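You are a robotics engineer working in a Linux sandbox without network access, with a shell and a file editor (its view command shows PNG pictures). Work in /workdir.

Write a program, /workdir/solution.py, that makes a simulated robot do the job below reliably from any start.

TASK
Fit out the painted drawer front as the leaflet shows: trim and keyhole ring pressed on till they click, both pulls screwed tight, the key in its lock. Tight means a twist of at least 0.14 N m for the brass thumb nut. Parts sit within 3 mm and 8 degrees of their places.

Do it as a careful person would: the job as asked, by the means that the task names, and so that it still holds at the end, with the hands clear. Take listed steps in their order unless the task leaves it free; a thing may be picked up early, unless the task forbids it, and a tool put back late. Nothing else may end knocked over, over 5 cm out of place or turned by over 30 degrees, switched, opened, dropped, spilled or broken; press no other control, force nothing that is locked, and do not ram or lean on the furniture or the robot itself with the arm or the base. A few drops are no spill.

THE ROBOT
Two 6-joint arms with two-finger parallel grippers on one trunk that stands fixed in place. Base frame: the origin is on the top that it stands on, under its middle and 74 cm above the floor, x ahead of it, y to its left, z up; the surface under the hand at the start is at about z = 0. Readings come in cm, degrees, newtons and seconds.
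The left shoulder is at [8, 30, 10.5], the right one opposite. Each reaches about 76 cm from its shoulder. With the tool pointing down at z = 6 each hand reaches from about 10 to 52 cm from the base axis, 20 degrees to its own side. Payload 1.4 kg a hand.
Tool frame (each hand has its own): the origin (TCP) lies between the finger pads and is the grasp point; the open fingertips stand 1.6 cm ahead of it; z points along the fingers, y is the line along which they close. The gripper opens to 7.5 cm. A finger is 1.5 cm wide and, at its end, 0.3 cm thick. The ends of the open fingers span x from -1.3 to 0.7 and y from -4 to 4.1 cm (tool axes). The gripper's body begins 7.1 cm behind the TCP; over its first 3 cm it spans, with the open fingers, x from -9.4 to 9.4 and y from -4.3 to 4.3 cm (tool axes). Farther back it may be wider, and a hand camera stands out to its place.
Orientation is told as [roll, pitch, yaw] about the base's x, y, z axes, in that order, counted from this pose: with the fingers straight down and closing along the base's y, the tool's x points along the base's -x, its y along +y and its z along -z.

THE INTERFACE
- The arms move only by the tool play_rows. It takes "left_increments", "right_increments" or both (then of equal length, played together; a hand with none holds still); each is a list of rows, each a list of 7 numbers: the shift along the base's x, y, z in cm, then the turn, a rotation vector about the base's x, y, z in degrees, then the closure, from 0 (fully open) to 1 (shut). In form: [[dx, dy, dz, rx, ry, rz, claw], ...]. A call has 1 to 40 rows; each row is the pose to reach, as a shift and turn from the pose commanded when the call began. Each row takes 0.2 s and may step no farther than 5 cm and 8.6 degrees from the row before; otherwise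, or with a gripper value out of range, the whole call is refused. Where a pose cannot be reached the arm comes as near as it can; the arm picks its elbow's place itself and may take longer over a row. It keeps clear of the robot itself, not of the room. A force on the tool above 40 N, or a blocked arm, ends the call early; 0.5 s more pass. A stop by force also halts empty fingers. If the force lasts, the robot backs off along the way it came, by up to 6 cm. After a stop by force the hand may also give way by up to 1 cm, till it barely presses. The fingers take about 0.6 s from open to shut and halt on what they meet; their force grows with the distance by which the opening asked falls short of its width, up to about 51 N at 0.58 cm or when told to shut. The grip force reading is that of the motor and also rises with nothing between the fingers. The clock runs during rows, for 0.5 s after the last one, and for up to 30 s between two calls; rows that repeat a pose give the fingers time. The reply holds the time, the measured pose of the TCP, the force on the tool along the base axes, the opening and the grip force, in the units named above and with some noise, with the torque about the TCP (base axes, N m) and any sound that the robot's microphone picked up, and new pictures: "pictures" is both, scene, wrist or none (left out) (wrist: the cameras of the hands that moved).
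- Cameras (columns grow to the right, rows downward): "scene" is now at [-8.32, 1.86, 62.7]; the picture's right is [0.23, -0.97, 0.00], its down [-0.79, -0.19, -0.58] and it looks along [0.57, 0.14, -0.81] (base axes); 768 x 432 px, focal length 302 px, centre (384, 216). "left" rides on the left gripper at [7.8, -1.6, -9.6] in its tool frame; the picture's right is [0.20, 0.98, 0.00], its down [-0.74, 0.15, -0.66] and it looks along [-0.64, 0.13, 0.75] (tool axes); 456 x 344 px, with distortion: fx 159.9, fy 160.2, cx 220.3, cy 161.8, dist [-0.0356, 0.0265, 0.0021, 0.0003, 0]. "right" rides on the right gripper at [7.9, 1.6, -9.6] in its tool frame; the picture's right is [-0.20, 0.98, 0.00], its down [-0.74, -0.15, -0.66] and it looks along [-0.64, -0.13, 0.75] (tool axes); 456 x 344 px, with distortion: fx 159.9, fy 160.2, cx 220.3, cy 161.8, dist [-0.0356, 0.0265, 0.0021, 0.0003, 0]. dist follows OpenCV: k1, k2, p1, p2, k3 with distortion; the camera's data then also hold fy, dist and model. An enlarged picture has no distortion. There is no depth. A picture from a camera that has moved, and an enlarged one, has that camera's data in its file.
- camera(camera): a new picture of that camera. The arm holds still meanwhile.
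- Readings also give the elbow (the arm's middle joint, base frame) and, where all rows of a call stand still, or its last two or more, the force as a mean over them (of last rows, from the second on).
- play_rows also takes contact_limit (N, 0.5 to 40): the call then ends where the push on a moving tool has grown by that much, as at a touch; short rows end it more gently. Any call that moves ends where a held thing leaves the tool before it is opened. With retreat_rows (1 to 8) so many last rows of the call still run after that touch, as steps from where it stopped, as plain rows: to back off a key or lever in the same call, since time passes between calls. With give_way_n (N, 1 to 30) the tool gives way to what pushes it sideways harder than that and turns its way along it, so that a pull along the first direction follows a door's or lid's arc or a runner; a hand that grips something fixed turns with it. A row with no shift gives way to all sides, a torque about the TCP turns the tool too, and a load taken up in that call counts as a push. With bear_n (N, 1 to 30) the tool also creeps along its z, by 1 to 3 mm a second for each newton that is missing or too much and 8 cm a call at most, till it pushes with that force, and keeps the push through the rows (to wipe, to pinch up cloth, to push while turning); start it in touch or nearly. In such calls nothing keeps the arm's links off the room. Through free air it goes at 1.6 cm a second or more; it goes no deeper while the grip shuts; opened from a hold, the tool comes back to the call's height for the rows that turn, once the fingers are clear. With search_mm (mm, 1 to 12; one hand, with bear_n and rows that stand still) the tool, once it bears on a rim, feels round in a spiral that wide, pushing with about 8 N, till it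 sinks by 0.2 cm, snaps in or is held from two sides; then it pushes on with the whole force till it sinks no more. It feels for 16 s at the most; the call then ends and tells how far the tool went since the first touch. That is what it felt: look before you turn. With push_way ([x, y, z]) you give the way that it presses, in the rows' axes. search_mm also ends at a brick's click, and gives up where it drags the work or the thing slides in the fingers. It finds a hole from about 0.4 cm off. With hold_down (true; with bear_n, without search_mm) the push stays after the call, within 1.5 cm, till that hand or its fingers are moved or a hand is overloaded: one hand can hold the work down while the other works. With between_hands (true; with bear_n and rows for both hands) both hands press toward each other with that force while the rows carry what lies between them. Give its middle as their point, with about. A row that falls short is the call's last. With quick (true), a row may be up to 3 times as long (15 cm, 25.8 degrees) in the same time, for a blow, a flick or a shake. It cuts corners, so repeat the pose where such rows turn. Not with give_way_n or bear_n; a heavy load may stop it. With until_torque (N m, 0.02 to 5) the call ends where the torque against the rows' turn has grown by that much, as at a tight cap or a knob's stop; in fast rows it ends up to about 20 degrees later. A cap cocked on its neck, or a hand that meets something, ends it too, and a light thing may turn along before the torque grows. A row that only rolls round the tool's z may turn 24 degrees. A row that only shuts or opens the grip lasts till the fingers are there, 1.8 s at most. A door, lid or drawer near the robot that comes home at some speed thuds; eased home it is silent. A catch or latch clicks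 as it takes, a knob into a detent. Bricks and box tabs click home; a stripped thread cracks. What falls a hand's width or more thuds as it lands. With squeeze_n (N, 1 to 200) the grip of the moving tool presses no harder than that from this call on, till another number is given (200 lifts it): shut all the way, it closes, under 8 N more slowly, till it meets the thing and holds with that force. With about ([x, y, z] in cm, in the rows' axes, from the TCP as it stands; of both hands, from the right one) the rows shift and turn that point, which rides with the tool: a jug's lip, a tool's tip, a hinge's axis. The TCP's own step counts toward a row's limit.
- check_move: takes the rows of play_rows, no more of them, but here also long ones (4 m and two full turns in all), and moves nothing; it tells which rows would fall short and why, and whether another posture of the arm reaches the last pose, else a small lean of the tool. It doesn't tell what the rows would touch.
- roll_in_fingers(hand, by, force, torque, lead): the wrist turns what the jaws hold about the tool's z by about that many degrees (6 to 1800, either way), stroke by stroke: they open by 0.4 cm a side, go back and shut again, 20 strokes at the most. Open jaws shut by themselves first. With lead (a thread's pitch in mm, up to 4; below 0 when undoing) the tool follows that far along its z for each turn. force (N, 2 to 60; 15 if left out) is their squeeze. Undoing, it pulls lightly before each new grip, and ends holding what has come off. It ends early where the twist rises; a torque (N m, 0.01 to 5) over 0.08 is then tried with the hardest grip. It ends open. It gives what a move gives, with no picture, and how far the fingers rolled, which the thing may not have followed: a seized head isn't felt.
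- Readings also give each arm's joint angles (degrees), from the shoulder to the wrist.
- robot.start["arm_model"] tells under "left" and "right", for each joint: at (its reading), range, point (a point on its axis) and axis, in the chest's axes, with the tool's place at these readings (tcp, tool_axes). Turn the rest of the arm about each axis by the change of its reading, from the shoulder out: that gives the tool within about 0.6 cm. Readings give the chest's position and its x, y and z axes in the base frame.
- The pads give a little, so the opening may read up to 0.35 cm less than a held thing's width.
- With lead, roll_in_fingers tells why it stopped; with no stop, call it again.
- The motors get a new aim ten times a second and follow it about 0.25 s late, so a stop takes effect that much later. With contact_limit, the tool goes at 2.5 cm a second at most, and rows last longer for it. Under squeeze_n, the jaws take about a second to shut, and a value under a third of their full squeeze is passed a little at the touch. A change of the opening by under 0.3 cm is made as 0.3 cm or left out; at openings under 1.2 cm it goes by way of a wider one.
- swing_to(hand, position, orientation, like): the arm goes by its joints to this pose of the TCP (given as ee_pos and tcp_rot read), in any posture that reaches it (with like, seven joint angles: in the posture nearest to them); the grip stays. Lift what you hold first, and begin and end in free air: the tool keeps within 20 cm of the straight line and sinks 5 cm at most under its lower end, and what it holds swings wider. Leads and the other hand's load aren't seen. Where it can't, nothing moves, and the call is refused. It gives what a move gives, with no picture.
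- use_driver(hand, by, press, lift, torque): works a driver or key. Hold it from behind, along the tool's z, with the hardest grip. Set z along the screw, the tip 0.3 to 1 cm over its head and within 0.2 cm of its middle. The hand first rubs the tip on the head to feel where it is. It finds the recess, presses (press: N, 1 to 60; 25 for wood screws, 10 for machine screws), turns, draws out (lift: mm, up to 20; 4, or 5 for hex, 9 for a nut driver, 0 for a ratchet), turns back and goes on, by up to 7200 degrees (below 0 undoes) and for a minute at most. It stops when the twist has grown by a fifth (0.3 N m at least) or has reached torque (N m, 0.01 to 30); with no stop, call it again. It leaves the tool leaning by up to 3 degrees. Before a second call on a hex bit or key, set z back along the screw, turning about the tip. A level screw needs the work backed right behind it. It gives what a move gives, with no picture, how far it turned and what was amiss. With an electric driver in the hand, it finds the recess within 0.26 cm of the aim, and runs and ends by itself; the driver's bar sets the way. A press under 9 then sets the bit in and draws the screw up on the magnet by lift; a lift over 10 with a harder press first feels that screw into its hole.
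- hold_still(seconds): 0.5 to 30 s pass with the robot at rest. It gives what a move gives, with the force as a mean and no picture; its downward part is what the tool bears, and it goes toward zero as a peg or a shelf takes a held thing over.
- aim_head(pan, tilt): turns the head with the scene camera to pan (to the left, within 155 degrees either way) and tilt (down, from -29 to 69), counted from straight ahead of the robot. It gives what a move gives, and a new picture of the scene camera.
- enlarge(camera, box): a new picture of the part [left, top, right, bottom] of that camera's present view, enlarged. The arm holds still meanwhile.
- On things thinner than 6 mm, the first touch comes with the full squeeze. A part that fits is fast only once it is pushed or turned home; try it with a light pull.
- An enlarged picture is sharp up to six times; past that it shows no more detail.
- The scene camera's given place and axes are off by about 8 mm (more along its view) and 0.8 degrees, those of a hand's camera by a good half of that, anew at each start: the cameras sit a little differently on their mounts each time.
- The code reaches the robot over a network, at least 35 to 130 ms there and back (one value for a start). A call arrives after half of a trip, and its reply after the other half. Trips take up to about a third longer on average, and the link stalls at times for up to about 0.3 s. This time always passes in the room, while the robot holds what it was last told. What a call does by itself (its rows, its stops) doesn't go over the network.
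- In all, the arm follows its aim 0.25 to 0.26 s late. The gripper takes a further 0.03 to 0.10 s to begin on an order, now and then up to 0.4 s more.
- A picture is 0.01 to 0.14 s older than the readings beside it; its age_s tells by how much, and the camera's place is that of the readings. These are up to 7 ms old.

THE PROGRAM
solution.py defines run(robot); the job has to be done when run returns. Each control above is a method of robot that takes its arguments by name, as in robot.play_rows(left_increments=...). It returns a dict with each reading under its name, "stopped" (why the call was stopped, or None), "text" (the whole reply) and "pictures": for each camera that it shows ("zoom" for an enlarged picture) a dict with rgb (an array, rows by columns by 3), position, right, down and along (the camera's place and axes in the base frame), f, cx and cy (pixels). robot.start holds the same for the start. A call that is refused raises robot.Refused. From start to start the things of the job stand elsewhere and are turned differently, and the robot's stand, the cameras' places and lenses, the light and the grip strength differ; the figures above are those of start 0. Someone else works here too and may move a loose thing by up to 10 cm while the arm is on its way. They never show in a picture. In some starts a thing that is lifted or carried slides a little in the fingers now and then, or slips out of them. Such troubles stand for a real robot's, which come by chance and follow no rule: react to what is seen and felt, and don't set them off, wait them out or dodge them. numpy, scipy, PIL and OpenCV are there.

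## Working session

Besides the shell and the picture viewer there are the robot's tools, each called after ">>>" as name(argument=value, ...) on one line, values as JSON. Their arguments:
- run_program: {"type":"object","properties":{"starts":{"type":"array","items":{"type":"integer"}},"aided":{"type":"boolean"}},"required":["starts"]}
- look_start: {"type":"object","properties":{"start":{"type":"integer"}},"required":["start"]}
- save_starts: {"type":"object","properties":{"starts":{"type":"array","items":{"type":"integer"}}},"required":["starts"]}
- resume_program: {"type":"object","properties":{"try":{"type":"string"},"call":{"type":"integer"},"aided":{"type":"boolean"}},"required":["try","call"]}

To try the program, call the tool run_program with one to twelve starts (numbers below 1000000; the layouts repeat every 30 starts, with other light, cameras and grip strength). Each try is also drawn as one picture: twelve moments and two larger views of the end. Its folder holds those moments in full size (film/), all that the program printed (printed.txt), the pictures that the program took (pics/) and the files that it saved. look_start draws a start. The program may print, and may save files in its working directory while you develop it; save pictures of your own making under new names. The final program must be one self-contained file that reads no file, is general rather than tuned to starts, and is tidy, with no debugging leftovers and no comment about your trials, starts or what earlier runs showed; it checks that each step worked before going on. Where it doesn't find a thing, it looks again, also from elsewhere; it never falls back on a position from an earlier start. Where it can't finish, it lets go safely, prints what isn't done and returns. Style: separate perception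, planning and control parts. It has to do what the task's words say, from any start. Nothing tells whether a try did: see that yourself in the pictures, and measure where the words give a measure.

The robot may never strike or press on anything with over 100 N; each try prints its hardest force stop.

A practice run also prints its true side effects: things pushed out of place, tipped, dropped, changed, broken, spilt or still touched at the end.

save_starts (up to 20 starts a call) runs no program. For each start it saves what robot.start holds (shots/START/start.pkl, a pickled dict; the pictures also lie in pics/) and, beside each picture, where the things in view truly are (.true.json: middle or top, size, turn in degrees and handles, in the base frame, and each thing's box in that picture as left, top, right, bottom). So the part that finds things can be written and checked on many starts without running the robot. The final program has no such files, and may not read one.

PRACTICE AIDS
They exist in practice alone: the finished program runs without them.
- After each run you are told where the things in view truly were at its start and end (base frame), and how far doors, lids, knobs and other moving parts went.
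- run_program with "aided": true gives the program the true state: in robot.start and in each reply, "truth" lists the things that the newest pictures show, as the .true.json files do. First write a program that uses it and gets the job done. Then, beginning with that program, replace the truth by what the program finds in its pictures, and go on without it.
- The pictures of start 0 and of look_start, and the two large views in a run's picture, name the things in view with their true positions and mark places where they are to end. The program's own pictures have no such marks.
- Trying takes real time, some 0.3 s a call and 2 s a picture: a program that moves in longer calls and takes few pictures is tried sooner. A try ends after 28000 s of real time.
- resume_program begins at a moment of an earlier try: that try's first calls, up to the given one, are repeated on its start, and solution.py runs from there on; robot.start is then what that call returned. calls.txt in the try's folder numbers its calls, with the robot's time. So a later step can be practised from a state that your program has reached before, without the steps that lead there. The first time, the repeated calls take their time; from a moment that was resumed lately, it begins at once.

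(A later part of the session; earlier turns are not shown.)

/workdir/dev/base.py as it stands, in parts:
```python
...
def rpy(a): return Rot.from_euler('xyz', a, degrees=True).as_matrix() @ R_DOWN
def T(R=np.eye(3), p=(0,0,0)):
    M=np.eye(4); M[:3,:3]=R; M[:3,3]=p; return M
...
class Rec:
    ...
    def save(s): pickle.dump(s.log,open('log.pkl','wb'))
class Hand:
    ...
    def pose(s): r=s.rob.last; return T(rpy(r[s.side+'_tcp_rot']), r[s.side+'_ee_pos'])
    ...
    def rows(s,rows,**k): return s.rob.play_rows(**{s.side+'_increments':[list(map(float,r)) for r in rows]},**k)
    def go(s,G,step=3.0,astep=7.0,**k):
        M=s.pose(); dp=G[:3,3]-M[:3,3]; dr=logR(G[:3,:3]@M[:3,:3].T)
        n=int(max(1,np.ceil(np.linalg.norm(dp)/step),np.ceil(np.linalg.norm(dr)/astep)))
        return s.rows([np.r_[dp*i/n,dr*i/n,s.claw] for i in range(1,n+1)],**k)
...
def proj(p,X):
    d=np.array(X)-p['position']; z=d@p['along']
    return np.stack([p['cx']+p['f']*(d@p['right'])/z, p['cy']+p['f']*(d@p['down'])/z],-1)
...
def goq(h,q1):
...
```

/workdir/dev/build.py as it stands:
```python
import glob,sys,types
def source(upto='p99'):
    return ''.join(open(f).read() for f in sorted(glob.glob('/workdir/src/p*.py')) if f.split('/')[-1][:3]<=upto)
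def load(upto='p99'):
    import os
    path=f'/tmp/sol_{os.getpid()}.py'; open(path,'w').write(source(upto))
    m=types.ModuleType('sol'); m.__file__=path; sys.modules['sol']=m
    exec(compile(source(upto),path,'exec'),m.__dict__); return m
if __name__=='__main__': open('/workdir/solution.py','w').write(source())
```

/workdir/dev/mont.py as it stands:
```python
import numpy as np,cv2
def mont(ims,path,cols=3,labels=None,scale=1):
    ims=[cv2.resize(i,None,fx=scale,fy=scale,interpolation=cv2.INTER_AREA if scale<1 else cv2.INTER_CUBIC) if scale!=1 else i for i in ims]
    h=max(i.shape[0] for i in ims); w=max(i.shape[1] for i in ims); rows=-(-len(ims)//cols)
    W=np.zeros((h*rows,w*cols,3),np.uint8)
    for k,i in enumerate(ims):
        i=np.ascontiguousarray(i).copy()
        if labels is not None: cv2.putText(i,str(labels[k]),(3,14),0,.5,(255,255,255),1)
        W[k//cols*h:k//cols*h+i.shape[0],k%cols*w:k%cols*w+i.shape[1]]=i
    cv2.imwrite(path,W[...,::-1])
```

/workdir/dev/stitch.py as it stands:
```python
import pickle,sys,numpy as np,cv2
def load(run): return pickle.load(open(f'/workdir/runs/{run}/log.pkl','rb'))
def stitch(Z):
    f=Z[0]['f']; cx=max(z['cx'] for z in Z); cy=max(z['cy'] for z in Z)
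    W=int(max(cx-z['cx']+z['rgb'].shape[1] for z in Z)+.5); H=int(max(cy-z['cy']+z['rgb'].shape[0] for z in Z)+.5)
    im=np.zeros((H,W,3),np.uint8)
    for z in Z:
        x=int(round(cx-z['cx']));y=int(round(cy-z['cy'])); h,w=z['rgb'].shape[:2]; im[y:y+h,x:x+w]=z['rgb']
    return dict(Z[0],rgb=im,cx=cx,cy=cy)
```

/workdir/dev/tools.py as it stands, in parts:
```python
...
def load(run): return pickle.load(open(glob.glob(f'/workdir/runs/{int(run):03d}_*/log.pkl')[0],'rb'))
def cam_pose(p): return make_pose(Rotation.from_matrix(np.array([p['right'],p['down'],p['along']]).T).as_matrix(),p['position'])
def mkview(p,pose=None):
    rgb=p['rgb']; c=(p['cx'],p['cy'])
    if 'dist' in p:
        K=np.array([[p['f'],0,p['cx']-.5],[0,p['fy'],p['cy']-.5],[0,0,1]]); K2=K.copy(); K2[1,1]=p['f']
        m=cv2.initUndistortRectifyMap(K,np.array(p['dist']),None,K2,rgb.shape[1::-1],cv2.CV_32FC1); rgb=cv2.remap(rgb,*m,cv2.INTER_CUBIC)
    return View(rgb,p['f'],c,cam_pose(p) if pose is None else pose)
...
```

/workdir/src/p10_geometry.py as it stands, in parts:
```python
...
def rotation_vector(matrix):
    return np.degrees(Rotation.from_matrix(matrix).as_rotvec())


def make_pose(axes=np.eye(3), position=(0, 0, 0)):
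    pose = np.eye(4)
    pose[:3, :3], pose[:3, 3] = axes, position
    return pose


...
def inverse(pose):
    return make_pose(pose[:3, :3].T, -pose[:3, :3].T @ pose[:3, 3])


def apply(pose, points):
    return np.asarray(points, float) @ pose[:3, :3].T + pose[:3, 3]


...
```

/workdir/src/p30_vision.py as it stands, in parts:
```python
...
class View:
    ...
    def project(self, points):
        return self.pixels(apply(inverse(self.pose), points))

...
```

View /workdir/pics/w.png

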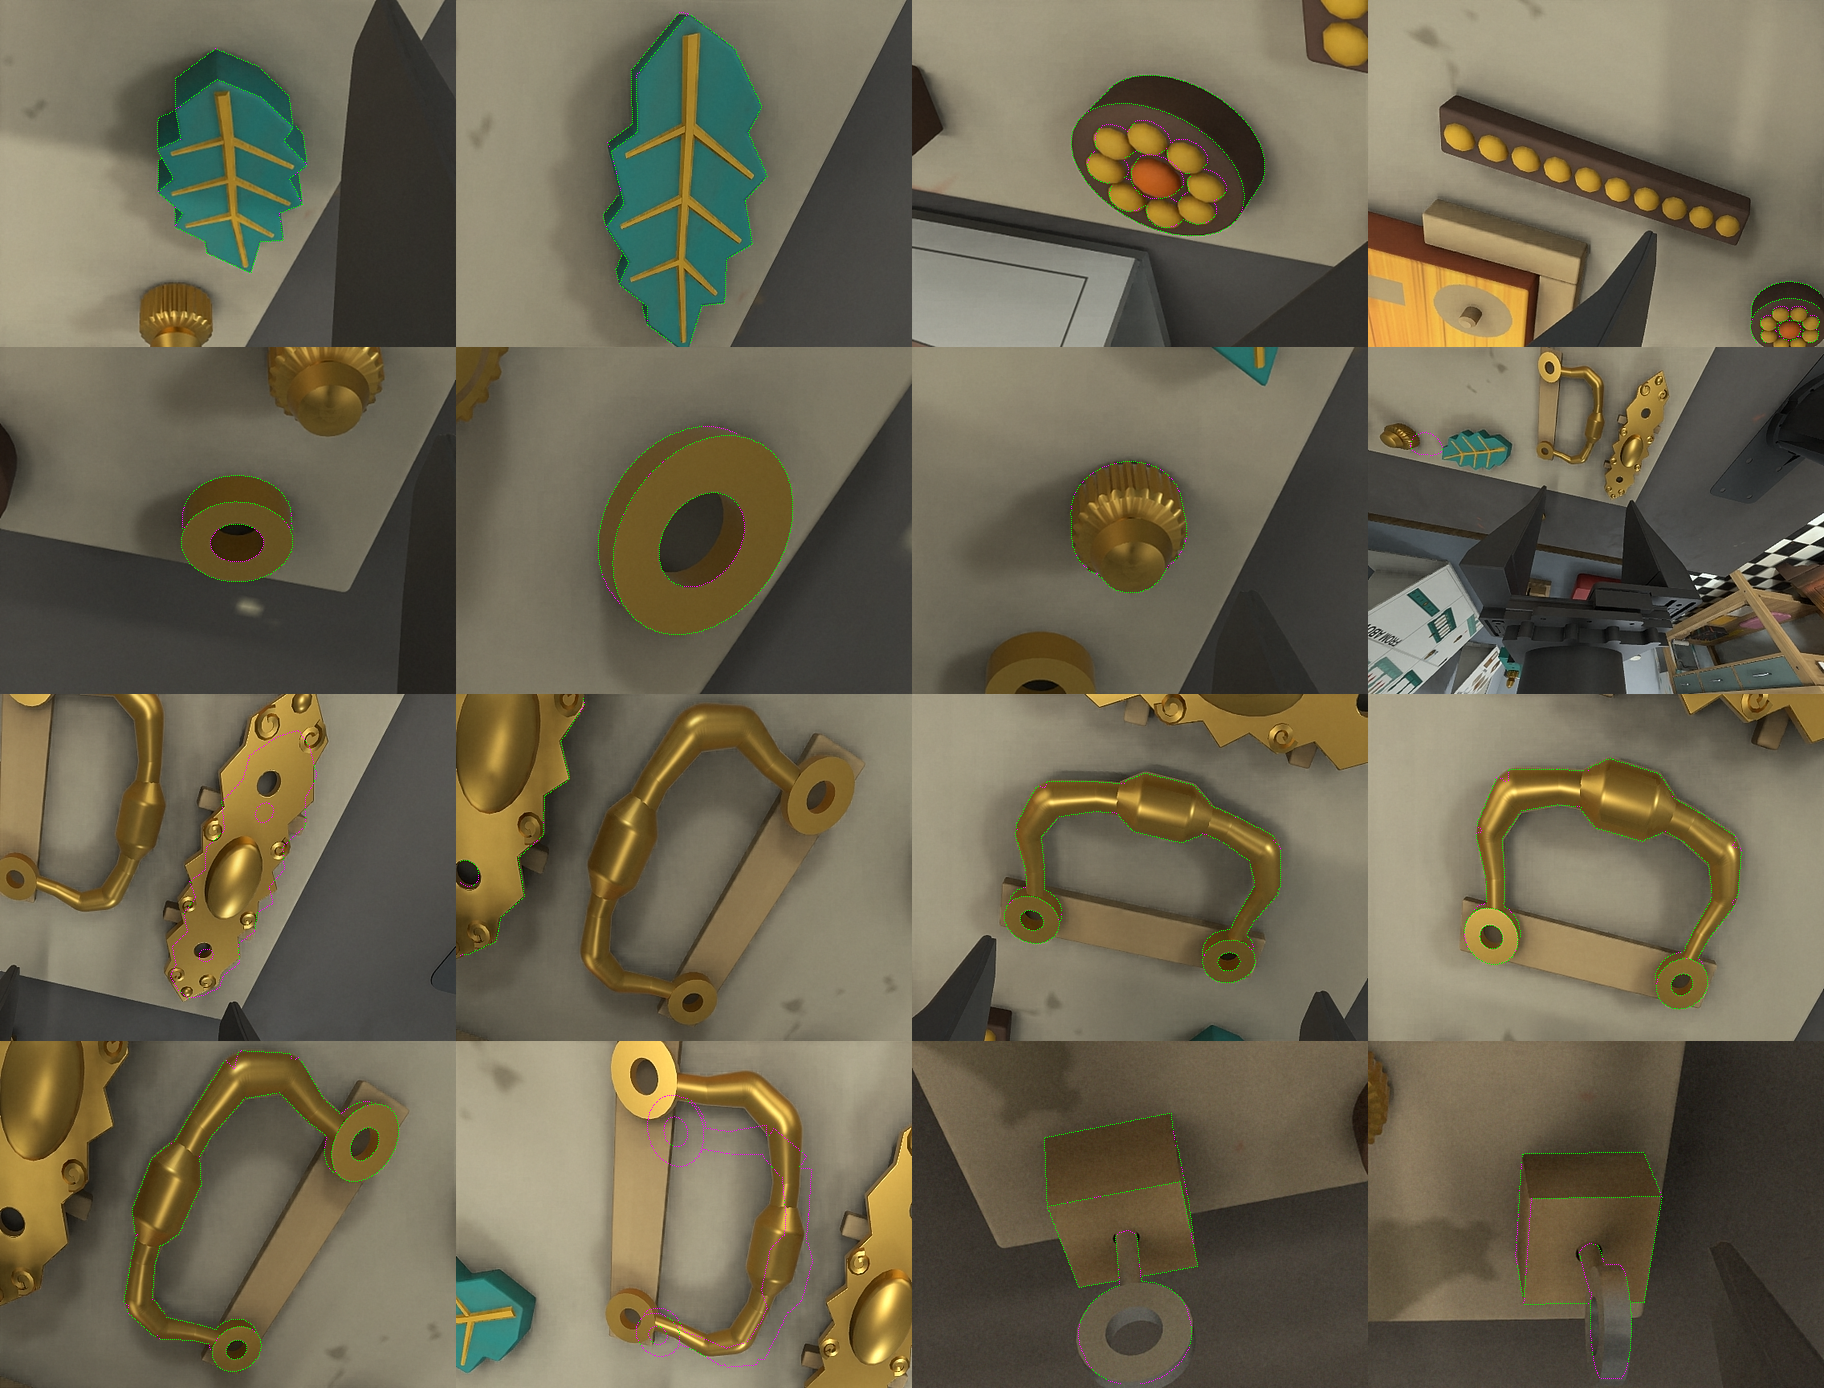

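```bash
cd /workdir; cat > solution.py <<'EOF'
import sys,os
sys.path.insert(0,'/workdir/dev')
from base import *
def run(robot):
    rob=Rec(robot)
    try:
        L=Hand(rob,'left'); R=Hand(rob,'right')
        rob.aim_head(pan=0,tilt=55)
        for h,sg in ((L,1),(R,-1)):
            home=h.pose()
            h.go(T(rpy((0,0,0)),(36,sg*8,8)))
            for c in (0,.3,.55,.8,1.0,0):
                h.claw=c; r=h.rows([[0,0,0,0,0,0,c]]*3,pictures='wrist')
                rob.enlarge(camera=h.side,box=[100,90,340,270])
                rob.enlarge(camera=h.side,box=[160,110,280,200])
            h.go(home)
        goq(L,[20,0,80,70,90,0])
        for roll in (0,90,-90):
            q=np.array([50,-10,110,-20,90,roll]); r=goq(L,q)
            M=L.pose(); print(M.round(2))
            p=rob.camera(camera='scene')['pictures']['scene']
            u=proj(p,M[:3,3]-M[:3,2]*9); w=220
            rob.enlarge(camera='scene',box=[int(u[0]-w/2),int(u[1]-w*.36),int(u[0]+w/2),int(u[1]+w*.36)])
    finally: rob.save()
EOF
```

```text
(no output)
```

>>> run_program(starts=[12], aided=true)

```text
start 12: the program crashed; ended at 44 s after 50 calls; force stops 0; side effects: none; picture: runs/008_start12/film.png
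truly, at the start (base frame, cm): brass back plate middle [22.0, 36.5, 2.9], turned -90.0 degrees; brass bail pull middle [28.1, 35.5, 2.2], turned -90.0 degrees; brass back plate middle [22.0, -32.5, 2.9], turned -90.0 degrees; brass bail pull middle [28.1, -31.5, 2.2], turned -90.0 degrees; drawer key middle [49.5, -36.5, 4.3], turned -90.0 degrees; long moulding middle [43.8, 2.0, 2.1], turned -90.0 degrees; short moulding middle [40.0, 31.0, 2.1], turned -90.0 degrees; left carved leaf middle [37.3, 40.5, 2.0], turned -90.0 degrees; corner rosette middle [48.5, 27.0, 2.1], turned -90.0 degrees; corner rosette middle [49.3, 33.5, 2.1], turned -90.0 degrees; brass thumb nut middle [31.0, 49.4, 1.0], turned -166.0 degrees; brass thumb nut middle [44.5, 41.0, 2.6], turned 90.0 degrees; long moulding middle [48.6, 2.0, 2.1], turned -90.0 degrees; short moulding middle [17.0, -27.4, 0.7], turned 177.0 degrees; right carved leaf middle [37.3, -36.5, 2.0], turned -90.0 degrees; corner rosette middle [44.1, -25.7, 2.1], turned 102.0 degrees
truly, at the end (base frame, cm): brass back plate middle [22.0, 36.5, 2.9], turned -90.0 degrees; brass bail pull middle [28.1, 35.5, 2.2], turned -90.0 degrees; brass back plate middle [22.0, -32.5, 2.9], turned -90.0 degrees; brass bail pull middle [28.1, -31.5, 2.2], turned -90.0 degrees; drawer key middle [49.5, -36.5, 4.3], turned -90.0 degrees; long moulding middle [43.8, 2.0, 2.1], turned -90.0 degrees; short moulding middle [40.0, 31.0, 2.1], turned -90.0 degrees; left carved leaf middle [37.3, 40.5, 2.0], turned -90.0 degrees; corner rosette middle [48.5, 27.0, 2.1], turned -90.0 degrees; corner rosette middle [49.3, 33.5, 2.1], turned -90.0 degrees; brass thumb nut middle [31.0, 49.4, 1.0], turned -166.0 degrees; brass thumb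 nut middle [44.5, 41.0, 2.6], turned 90.0 degrees; long moulding middle [48.6, 2.0, 2.1], turned -90.0 degrees; short moulding middle [17.0, -27.4, 0.7], turned 177.0 degrees; right carved leaf middle [37.3, -36.5, 2.0], turned -90.0 degrees; corner rosette middle [44.1, -25.7, 2.1], turned 102.0 degrees
[[ 0.12  0.76  0.64 36.43]
 [-0.14  0.65 -0.75 -5.92]
 [-0.98  0.    0.18 38.05]
 [ 0.    0.    0.    1.  ]]
[[-7.600e-01  1.200e-01  6.400e-01  3.218e+01]
 [-6.500e-01 -1.300e-01 -7.500e-01 -8.400e+00]
 [-1.000e-02 -9.900e-01  1.700e-01  4.223e+01]
 [ 0.000e+00  0.000e+00  0.000e+00  1.000e+00]]
Traceback (most recent call last):
  File "solution.py", line 23, in run
    rob.enlarge(camera='scene',box=[int(u[0]-w/2),int(u[1]-w*.36),int(u[0]+w/2),int(u[1]+w*.36)])
    ~~~~~~~~~~~^^^^^^^^^^^^^^^^^^^^^^^^^^^^^^^^^^^^^^^^^^^^^^^^^^^^^^^^^^^^^^^^^^^^^^^^^^^^^^^^^^
  File "/workdir/dev/base.py", line 42, in g
    t=time.time(); o=f(**k); o['_wall']=time.time()-t; s.log.append((n,k,o))
                     ~^^^^^
Refused: -11 is not a number from 0 to 432
```

```bash
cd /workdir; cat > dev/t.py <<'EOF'
from tools import *
L=load(8)
ims=[];lab=[]
for i,(n,k,o) in enumerate(L):
    if n=='play_rows' and o.get('pictures'): s=list(o['pictures'])[0]; gap=o[s+'_finger_gap']; print(i,s,k[s+'_increments'][0][6],gap,o[s+'_grasp_force'],o['t'])
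    if n=='enlarge' and k['camera']!='scene' and k['box'][0]==100: ims.append(o['pictures']['zoom']['rgb']); lab.append(f'{i} {gap}')
ims=[ims[i] for i in (0,2,3,4,6,8,9,10)]
ims=[(255*(i/255.)**.6).astype('u1') for i in ims]
mont(ims,'/workdir/pics/w.png',4)
mont([o['pictures'][c]['rgb'] for n,k,o in L[-3:] for c in o.get('pictures',{})],'/workdir/pics/w2.png',2)
EOF
python3 dev/t.py
```

```text
3 left 0.0 7.5 0.1 4.5
6 left 0.3 5.3 0.0 6.0
9 left 0.55 3.4 0.0 7.5
12 left 0.8 1.5 0.0 9.1
15 left 1.0 0.0 39.5 10.9
18 left 0.0 7.5 0.0 12.6
23 right 0.0 7.5 0.0 18.4
26 right 0.3 5.3 0.1 19.9
29 right 0.55 3.4 0.0 21.5
32 right 0.8 1.5 0.0 23.2
35 right 1.0 0.0 39.2 24.8
38 right 0.0 7.5 0.1 26.5
```

View /workdir/pics/w.png

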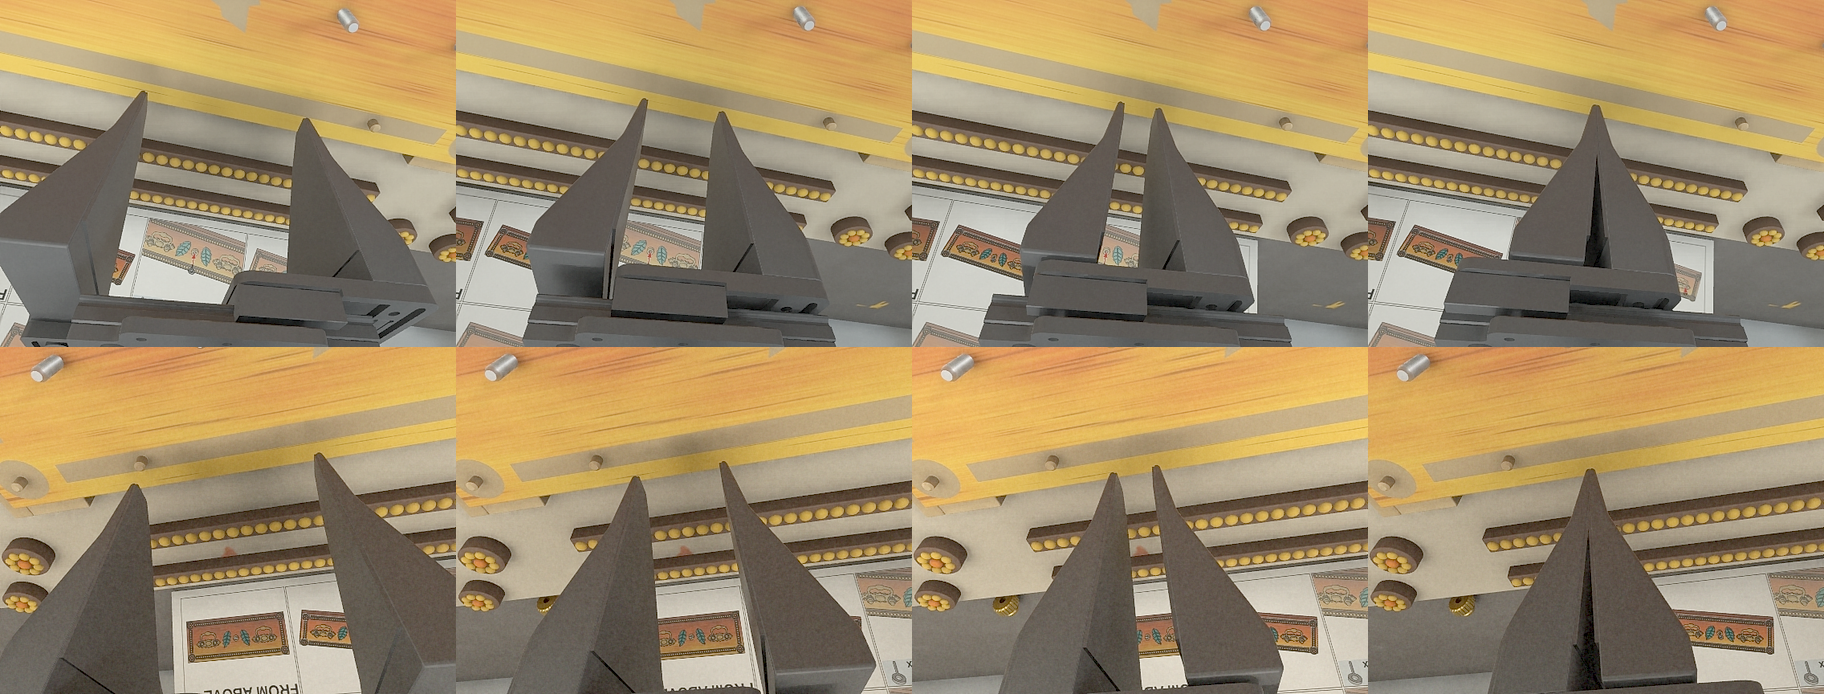

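```bash
cd /workdir; cat > solution.py <<'EOF'
import sys,os
sys.path.insert(0,'/workdir/dev')
from base import *
def run(robot):
    rob=Rec(robot)
    try:
        L=Hand(rob,'left'); R=Hand(rob,'right')
        rob.aim_head(pan=0,tilt=50)
        goq(L,[20,0,80,70,90,0])
        for roll,claw in ((0,0),(90,0),(90,1),(-90,1),(45,0),(-45,0),(115,0)):
            L.claw=claw
            q=np.array([58,-15,125,-8,90,roll]); r=goq(L,q); L.rows([[0,0,0,0,0,0,claw]]*3)
            M=L.pose()
            p=rob.camera(camera='scene')['pictures']['scene']
            u=proj(p,M[:3,3]-M[:3,2]*11); w=300
            o=rob.enlarge(camera='scene',box=[int(u[0]-w/2),max(0,int(u[1]-w*.28)),int(u[0]+w/2),int(u[1]+w*.28)]); o['M']=M
    finally: rob.save()
EOF
```

```text
(no output)
```

>>> run_program(starts=[12], aided=true)

```text
start 12: the program ran to its end; ended at 65 s after 38 calls; force stops 0; side effects: none; picture: runs/009_start12/film.png
truly, at the start (base frame, cm): brass back plate middle [22.0, 36.5, 2.9], turned -90.0 degrees; brass bail pull middle [28.1, 35.5, 2.2], turned -90.0 degrees; brass back plate middle [22.0, -32.5, 2.9], turned -90.0 degrees; brass bail pull middle [28.1, -31.5, 2.2], turned -90.0 degrees; drawer key middle [49.5, -36.5, 4.3], turned -90.0 degrees; long moulding middle [43.8, 2.0, 2.1], turned -90.0 degrees; short moulding middle [40.0, 31.0, 2.1], turned -90.0 degrees; left carved leaf middle [37.3, 40.5, 2.0], turned -90.0 degrees; corner rosette middle [48.5, 27.0, 2.1], turned -90.0 degrees; corner rosette middle [49.3, 33.5, 2.1], turned -90.0 degrees; brass thumb nut middle [31.0, 49.4, 1.0], turned -166.0 degrees; brass thumb nut middle [44.5, 41.0, 2.6], turned 90.0 degrees; long moulding middle [48.6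, 2.0, 2.1], turned -90.0 degrees; short moulding middle [17.0, -27.4, 0.7], turned 177.0 degrees; right carved leaf middle [37.3, -36.5, 2.0], turned -90.0 degrees; corner rosette middle [44.1, -25.7, 2.1], turned 102.0 degrees
truly, at the end (base frame, cm): brass back plate middle [22.0, 36.5, 2.9], turned -90.0 degrees; brass bail pull middle [28.1, 35.5, 2.2], turned -90.0 degrees; brass back plate middle [22.0, -32.5, 2.9], turned -90.0 degrees; brass bail pull middle [28.1, -31.5, 2.2], turned -90.0 degrees; drawer key middle [49.5, -36.5, 4.3], turned -90.0 degrees; long moulding middle [43.8, 2.0, 2.1], turned -90.0 degrees; short moulding middle [40.0, 31.0, 2.1], turned -90.0 degrees; left carved leaf middle [37.3, 40.5, 2.0], turned -90.0 degrees; corner rosette middle [48.5, 27.0, 2.1], turned -90.0 degrees; corner rosette middle [49.3, 33.5, 2.1], turned -90.0 degrees; brass thumb nut middle [31.0, 49.4, 1.0], turned -166.0 degrees; brass thumb nut middle [44.5, 41.0, 2.6], turned 90.0 degrees; long moulding middle [48.6, 2.0, 2.1], turned -90.0 degrees; short moulding middle [17.0, -27.4, 0.7], turned 177.0 degrees; right carved leaf middle [37.3, -36.5, 2.0], turned -90.0 degrees; corner rosette middle [44.1, -25.7, 2.1], turned 102.0 degrees
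```

```bash
cd /workdir; cat > dev/t.py <<'EOF'
from tools import *
L=load(9)
ims=[]
for i,(n,k,o) in enumerate(L):
    if 'M' in o:
        v=mkview(o['pictures']['zoom']); M=o['M']; im=(255*(v.rgb/255.)**.6).astype('u1')
        print(i,inverse(M)@v.pose[:,3])
        for a,c in zip(np.eye(3)*2,((255,0,0),(0,255,0),(0,0,255))):
            u=v.project(apply(M,[[0,0,0],a])).astype(int); cv2.line(im,tuple(u[0]),tuple(u[1]),c)
        ims.append(im)
mont([ims[i] for i in (0,1,2,3,4,6)],'/workdir/pics/w.png',2)
EOF
python3 dev/t.py
```

```text
7 [-33.346 -27.5   -32.468   1.   ]
12 [ 22.683 -29.126 -32.3     1.   ]
16 [ 22.752 -29.169 -32.209   1.   ]
22 [-32.021  28.486 -32.364   1.   ]
27 [ -5.805 -39.903 -32.209   1.   ]
32 [-44.344   0.445 -32.27    1.   ]
38 [ 32.575 -15.039 -32.345   1.   ]
```

View /workdir/pics/w.png

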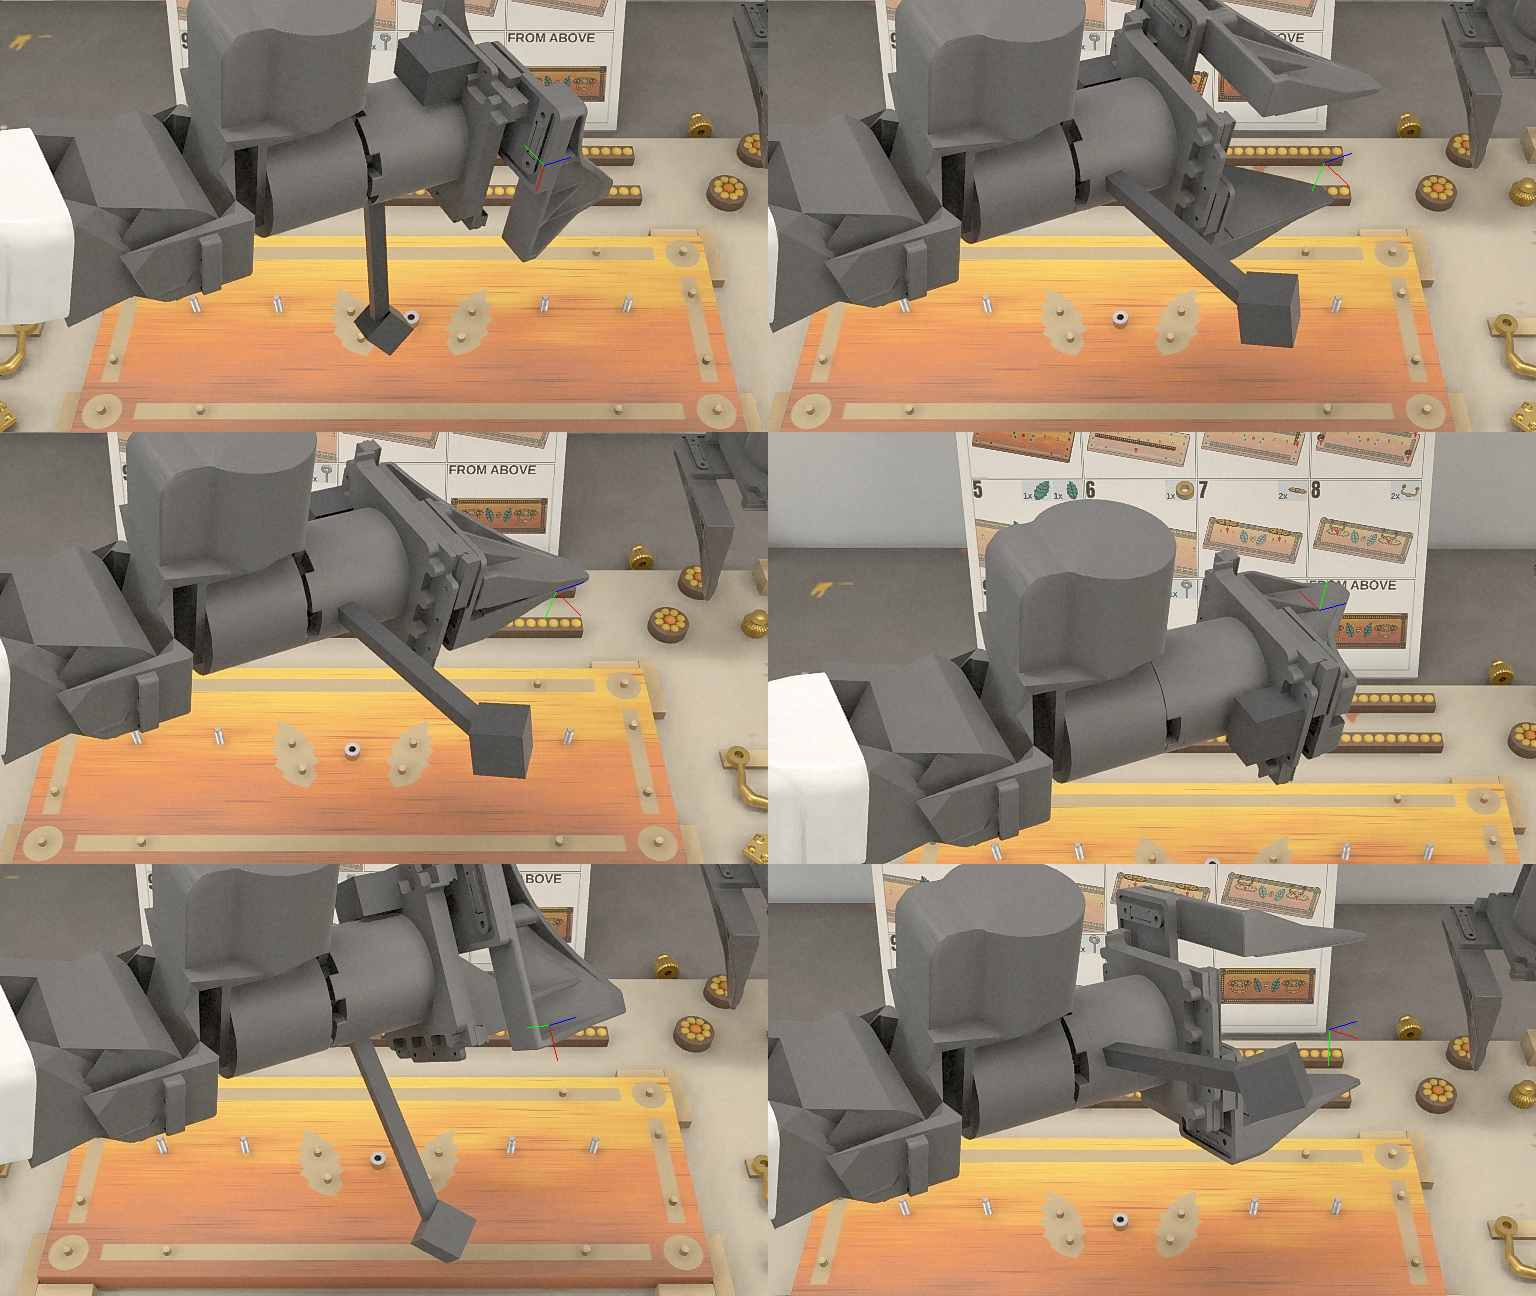

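```bash
cd /workdir; cat > dev/t.py <<'EOF'
from tools import *
L=load(8)
def enh(im,s=1.75):
    im=np.clip(im.astype('f4')*2.6,0,255).astype('u1'); im=cv2.resize(im,None,fx=s,fy=s,interpolation=cv2.INTER_CUBIC)
    return im
mont([enh(L[i][2]['pictures']['zoom']['rgb'],2) for i in (4,7,5,8)],'/workdir/pics/w.png',2)
for i in (4,7,5,8): p=L[i][2]['pictures']['zoom']; print(p['f'],p['cx'],p['cy'])
o=L[3][2]; M=make_pose(Rotation.from_euler('xyz',o['left_tcp_rot'],degrees=True).as_matrix()@FINGERS_DOWN,o['left_ee_pos'])
print(inverse(M)@cam_pose(o['pictures']['left']))
for side in ('left','right'):
    A=[]
    for s in range(20):
        o=pickle.load(open(f'/workdir/shots/{s}/start.pkl','rb')); m=o['arm_model'][side]
        M=make_pose(Rotation.from_matrix(np.array(m['tool_axes']).T).as_matrix(),o[side+'_ee_pos']); A.append(inverse(M)@cam_pose(o['pictures'][side]))
    print(side,np.mean(A,0),np.std(A,0).max(), rotation_vector(np.mean(A,0)[:3,:3]))
EOF
python3 dev/t.py
```

```text
299.9 228.6 139.8
299.9 228.6 139.8
602.5 229.0 199.6
602.5 229.0 199.6
[[ 0.203 -0.738 -0.643  7.781]
 [ 0.979  0.153  0.134 -1.568]
 [-0.    -0.657  0.754 -9.689]
 [ 0.     0.     0.     1.   ]]
left [[ 0.203 -0.738 -0.643  7.813]
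 [ 0.979  0.153  0.133 -1.613]
 [ 0.    -0.657  0.754 -9.663]
 [ 0.     0.     0.     1.   ]] 0.10680960442734963 [-34.351 -27.973  74.695]
right [[-0.203 -0.738 -0.643  7.829]
 [ 0.979 -0.153 -0.133  1.627]
 [ 0.    -0.657  0.754 -9.639]
 [ 0.     0.     0.     1.   ]] 0.06195967206138838 [-29.509 -36.259  96.821]
```

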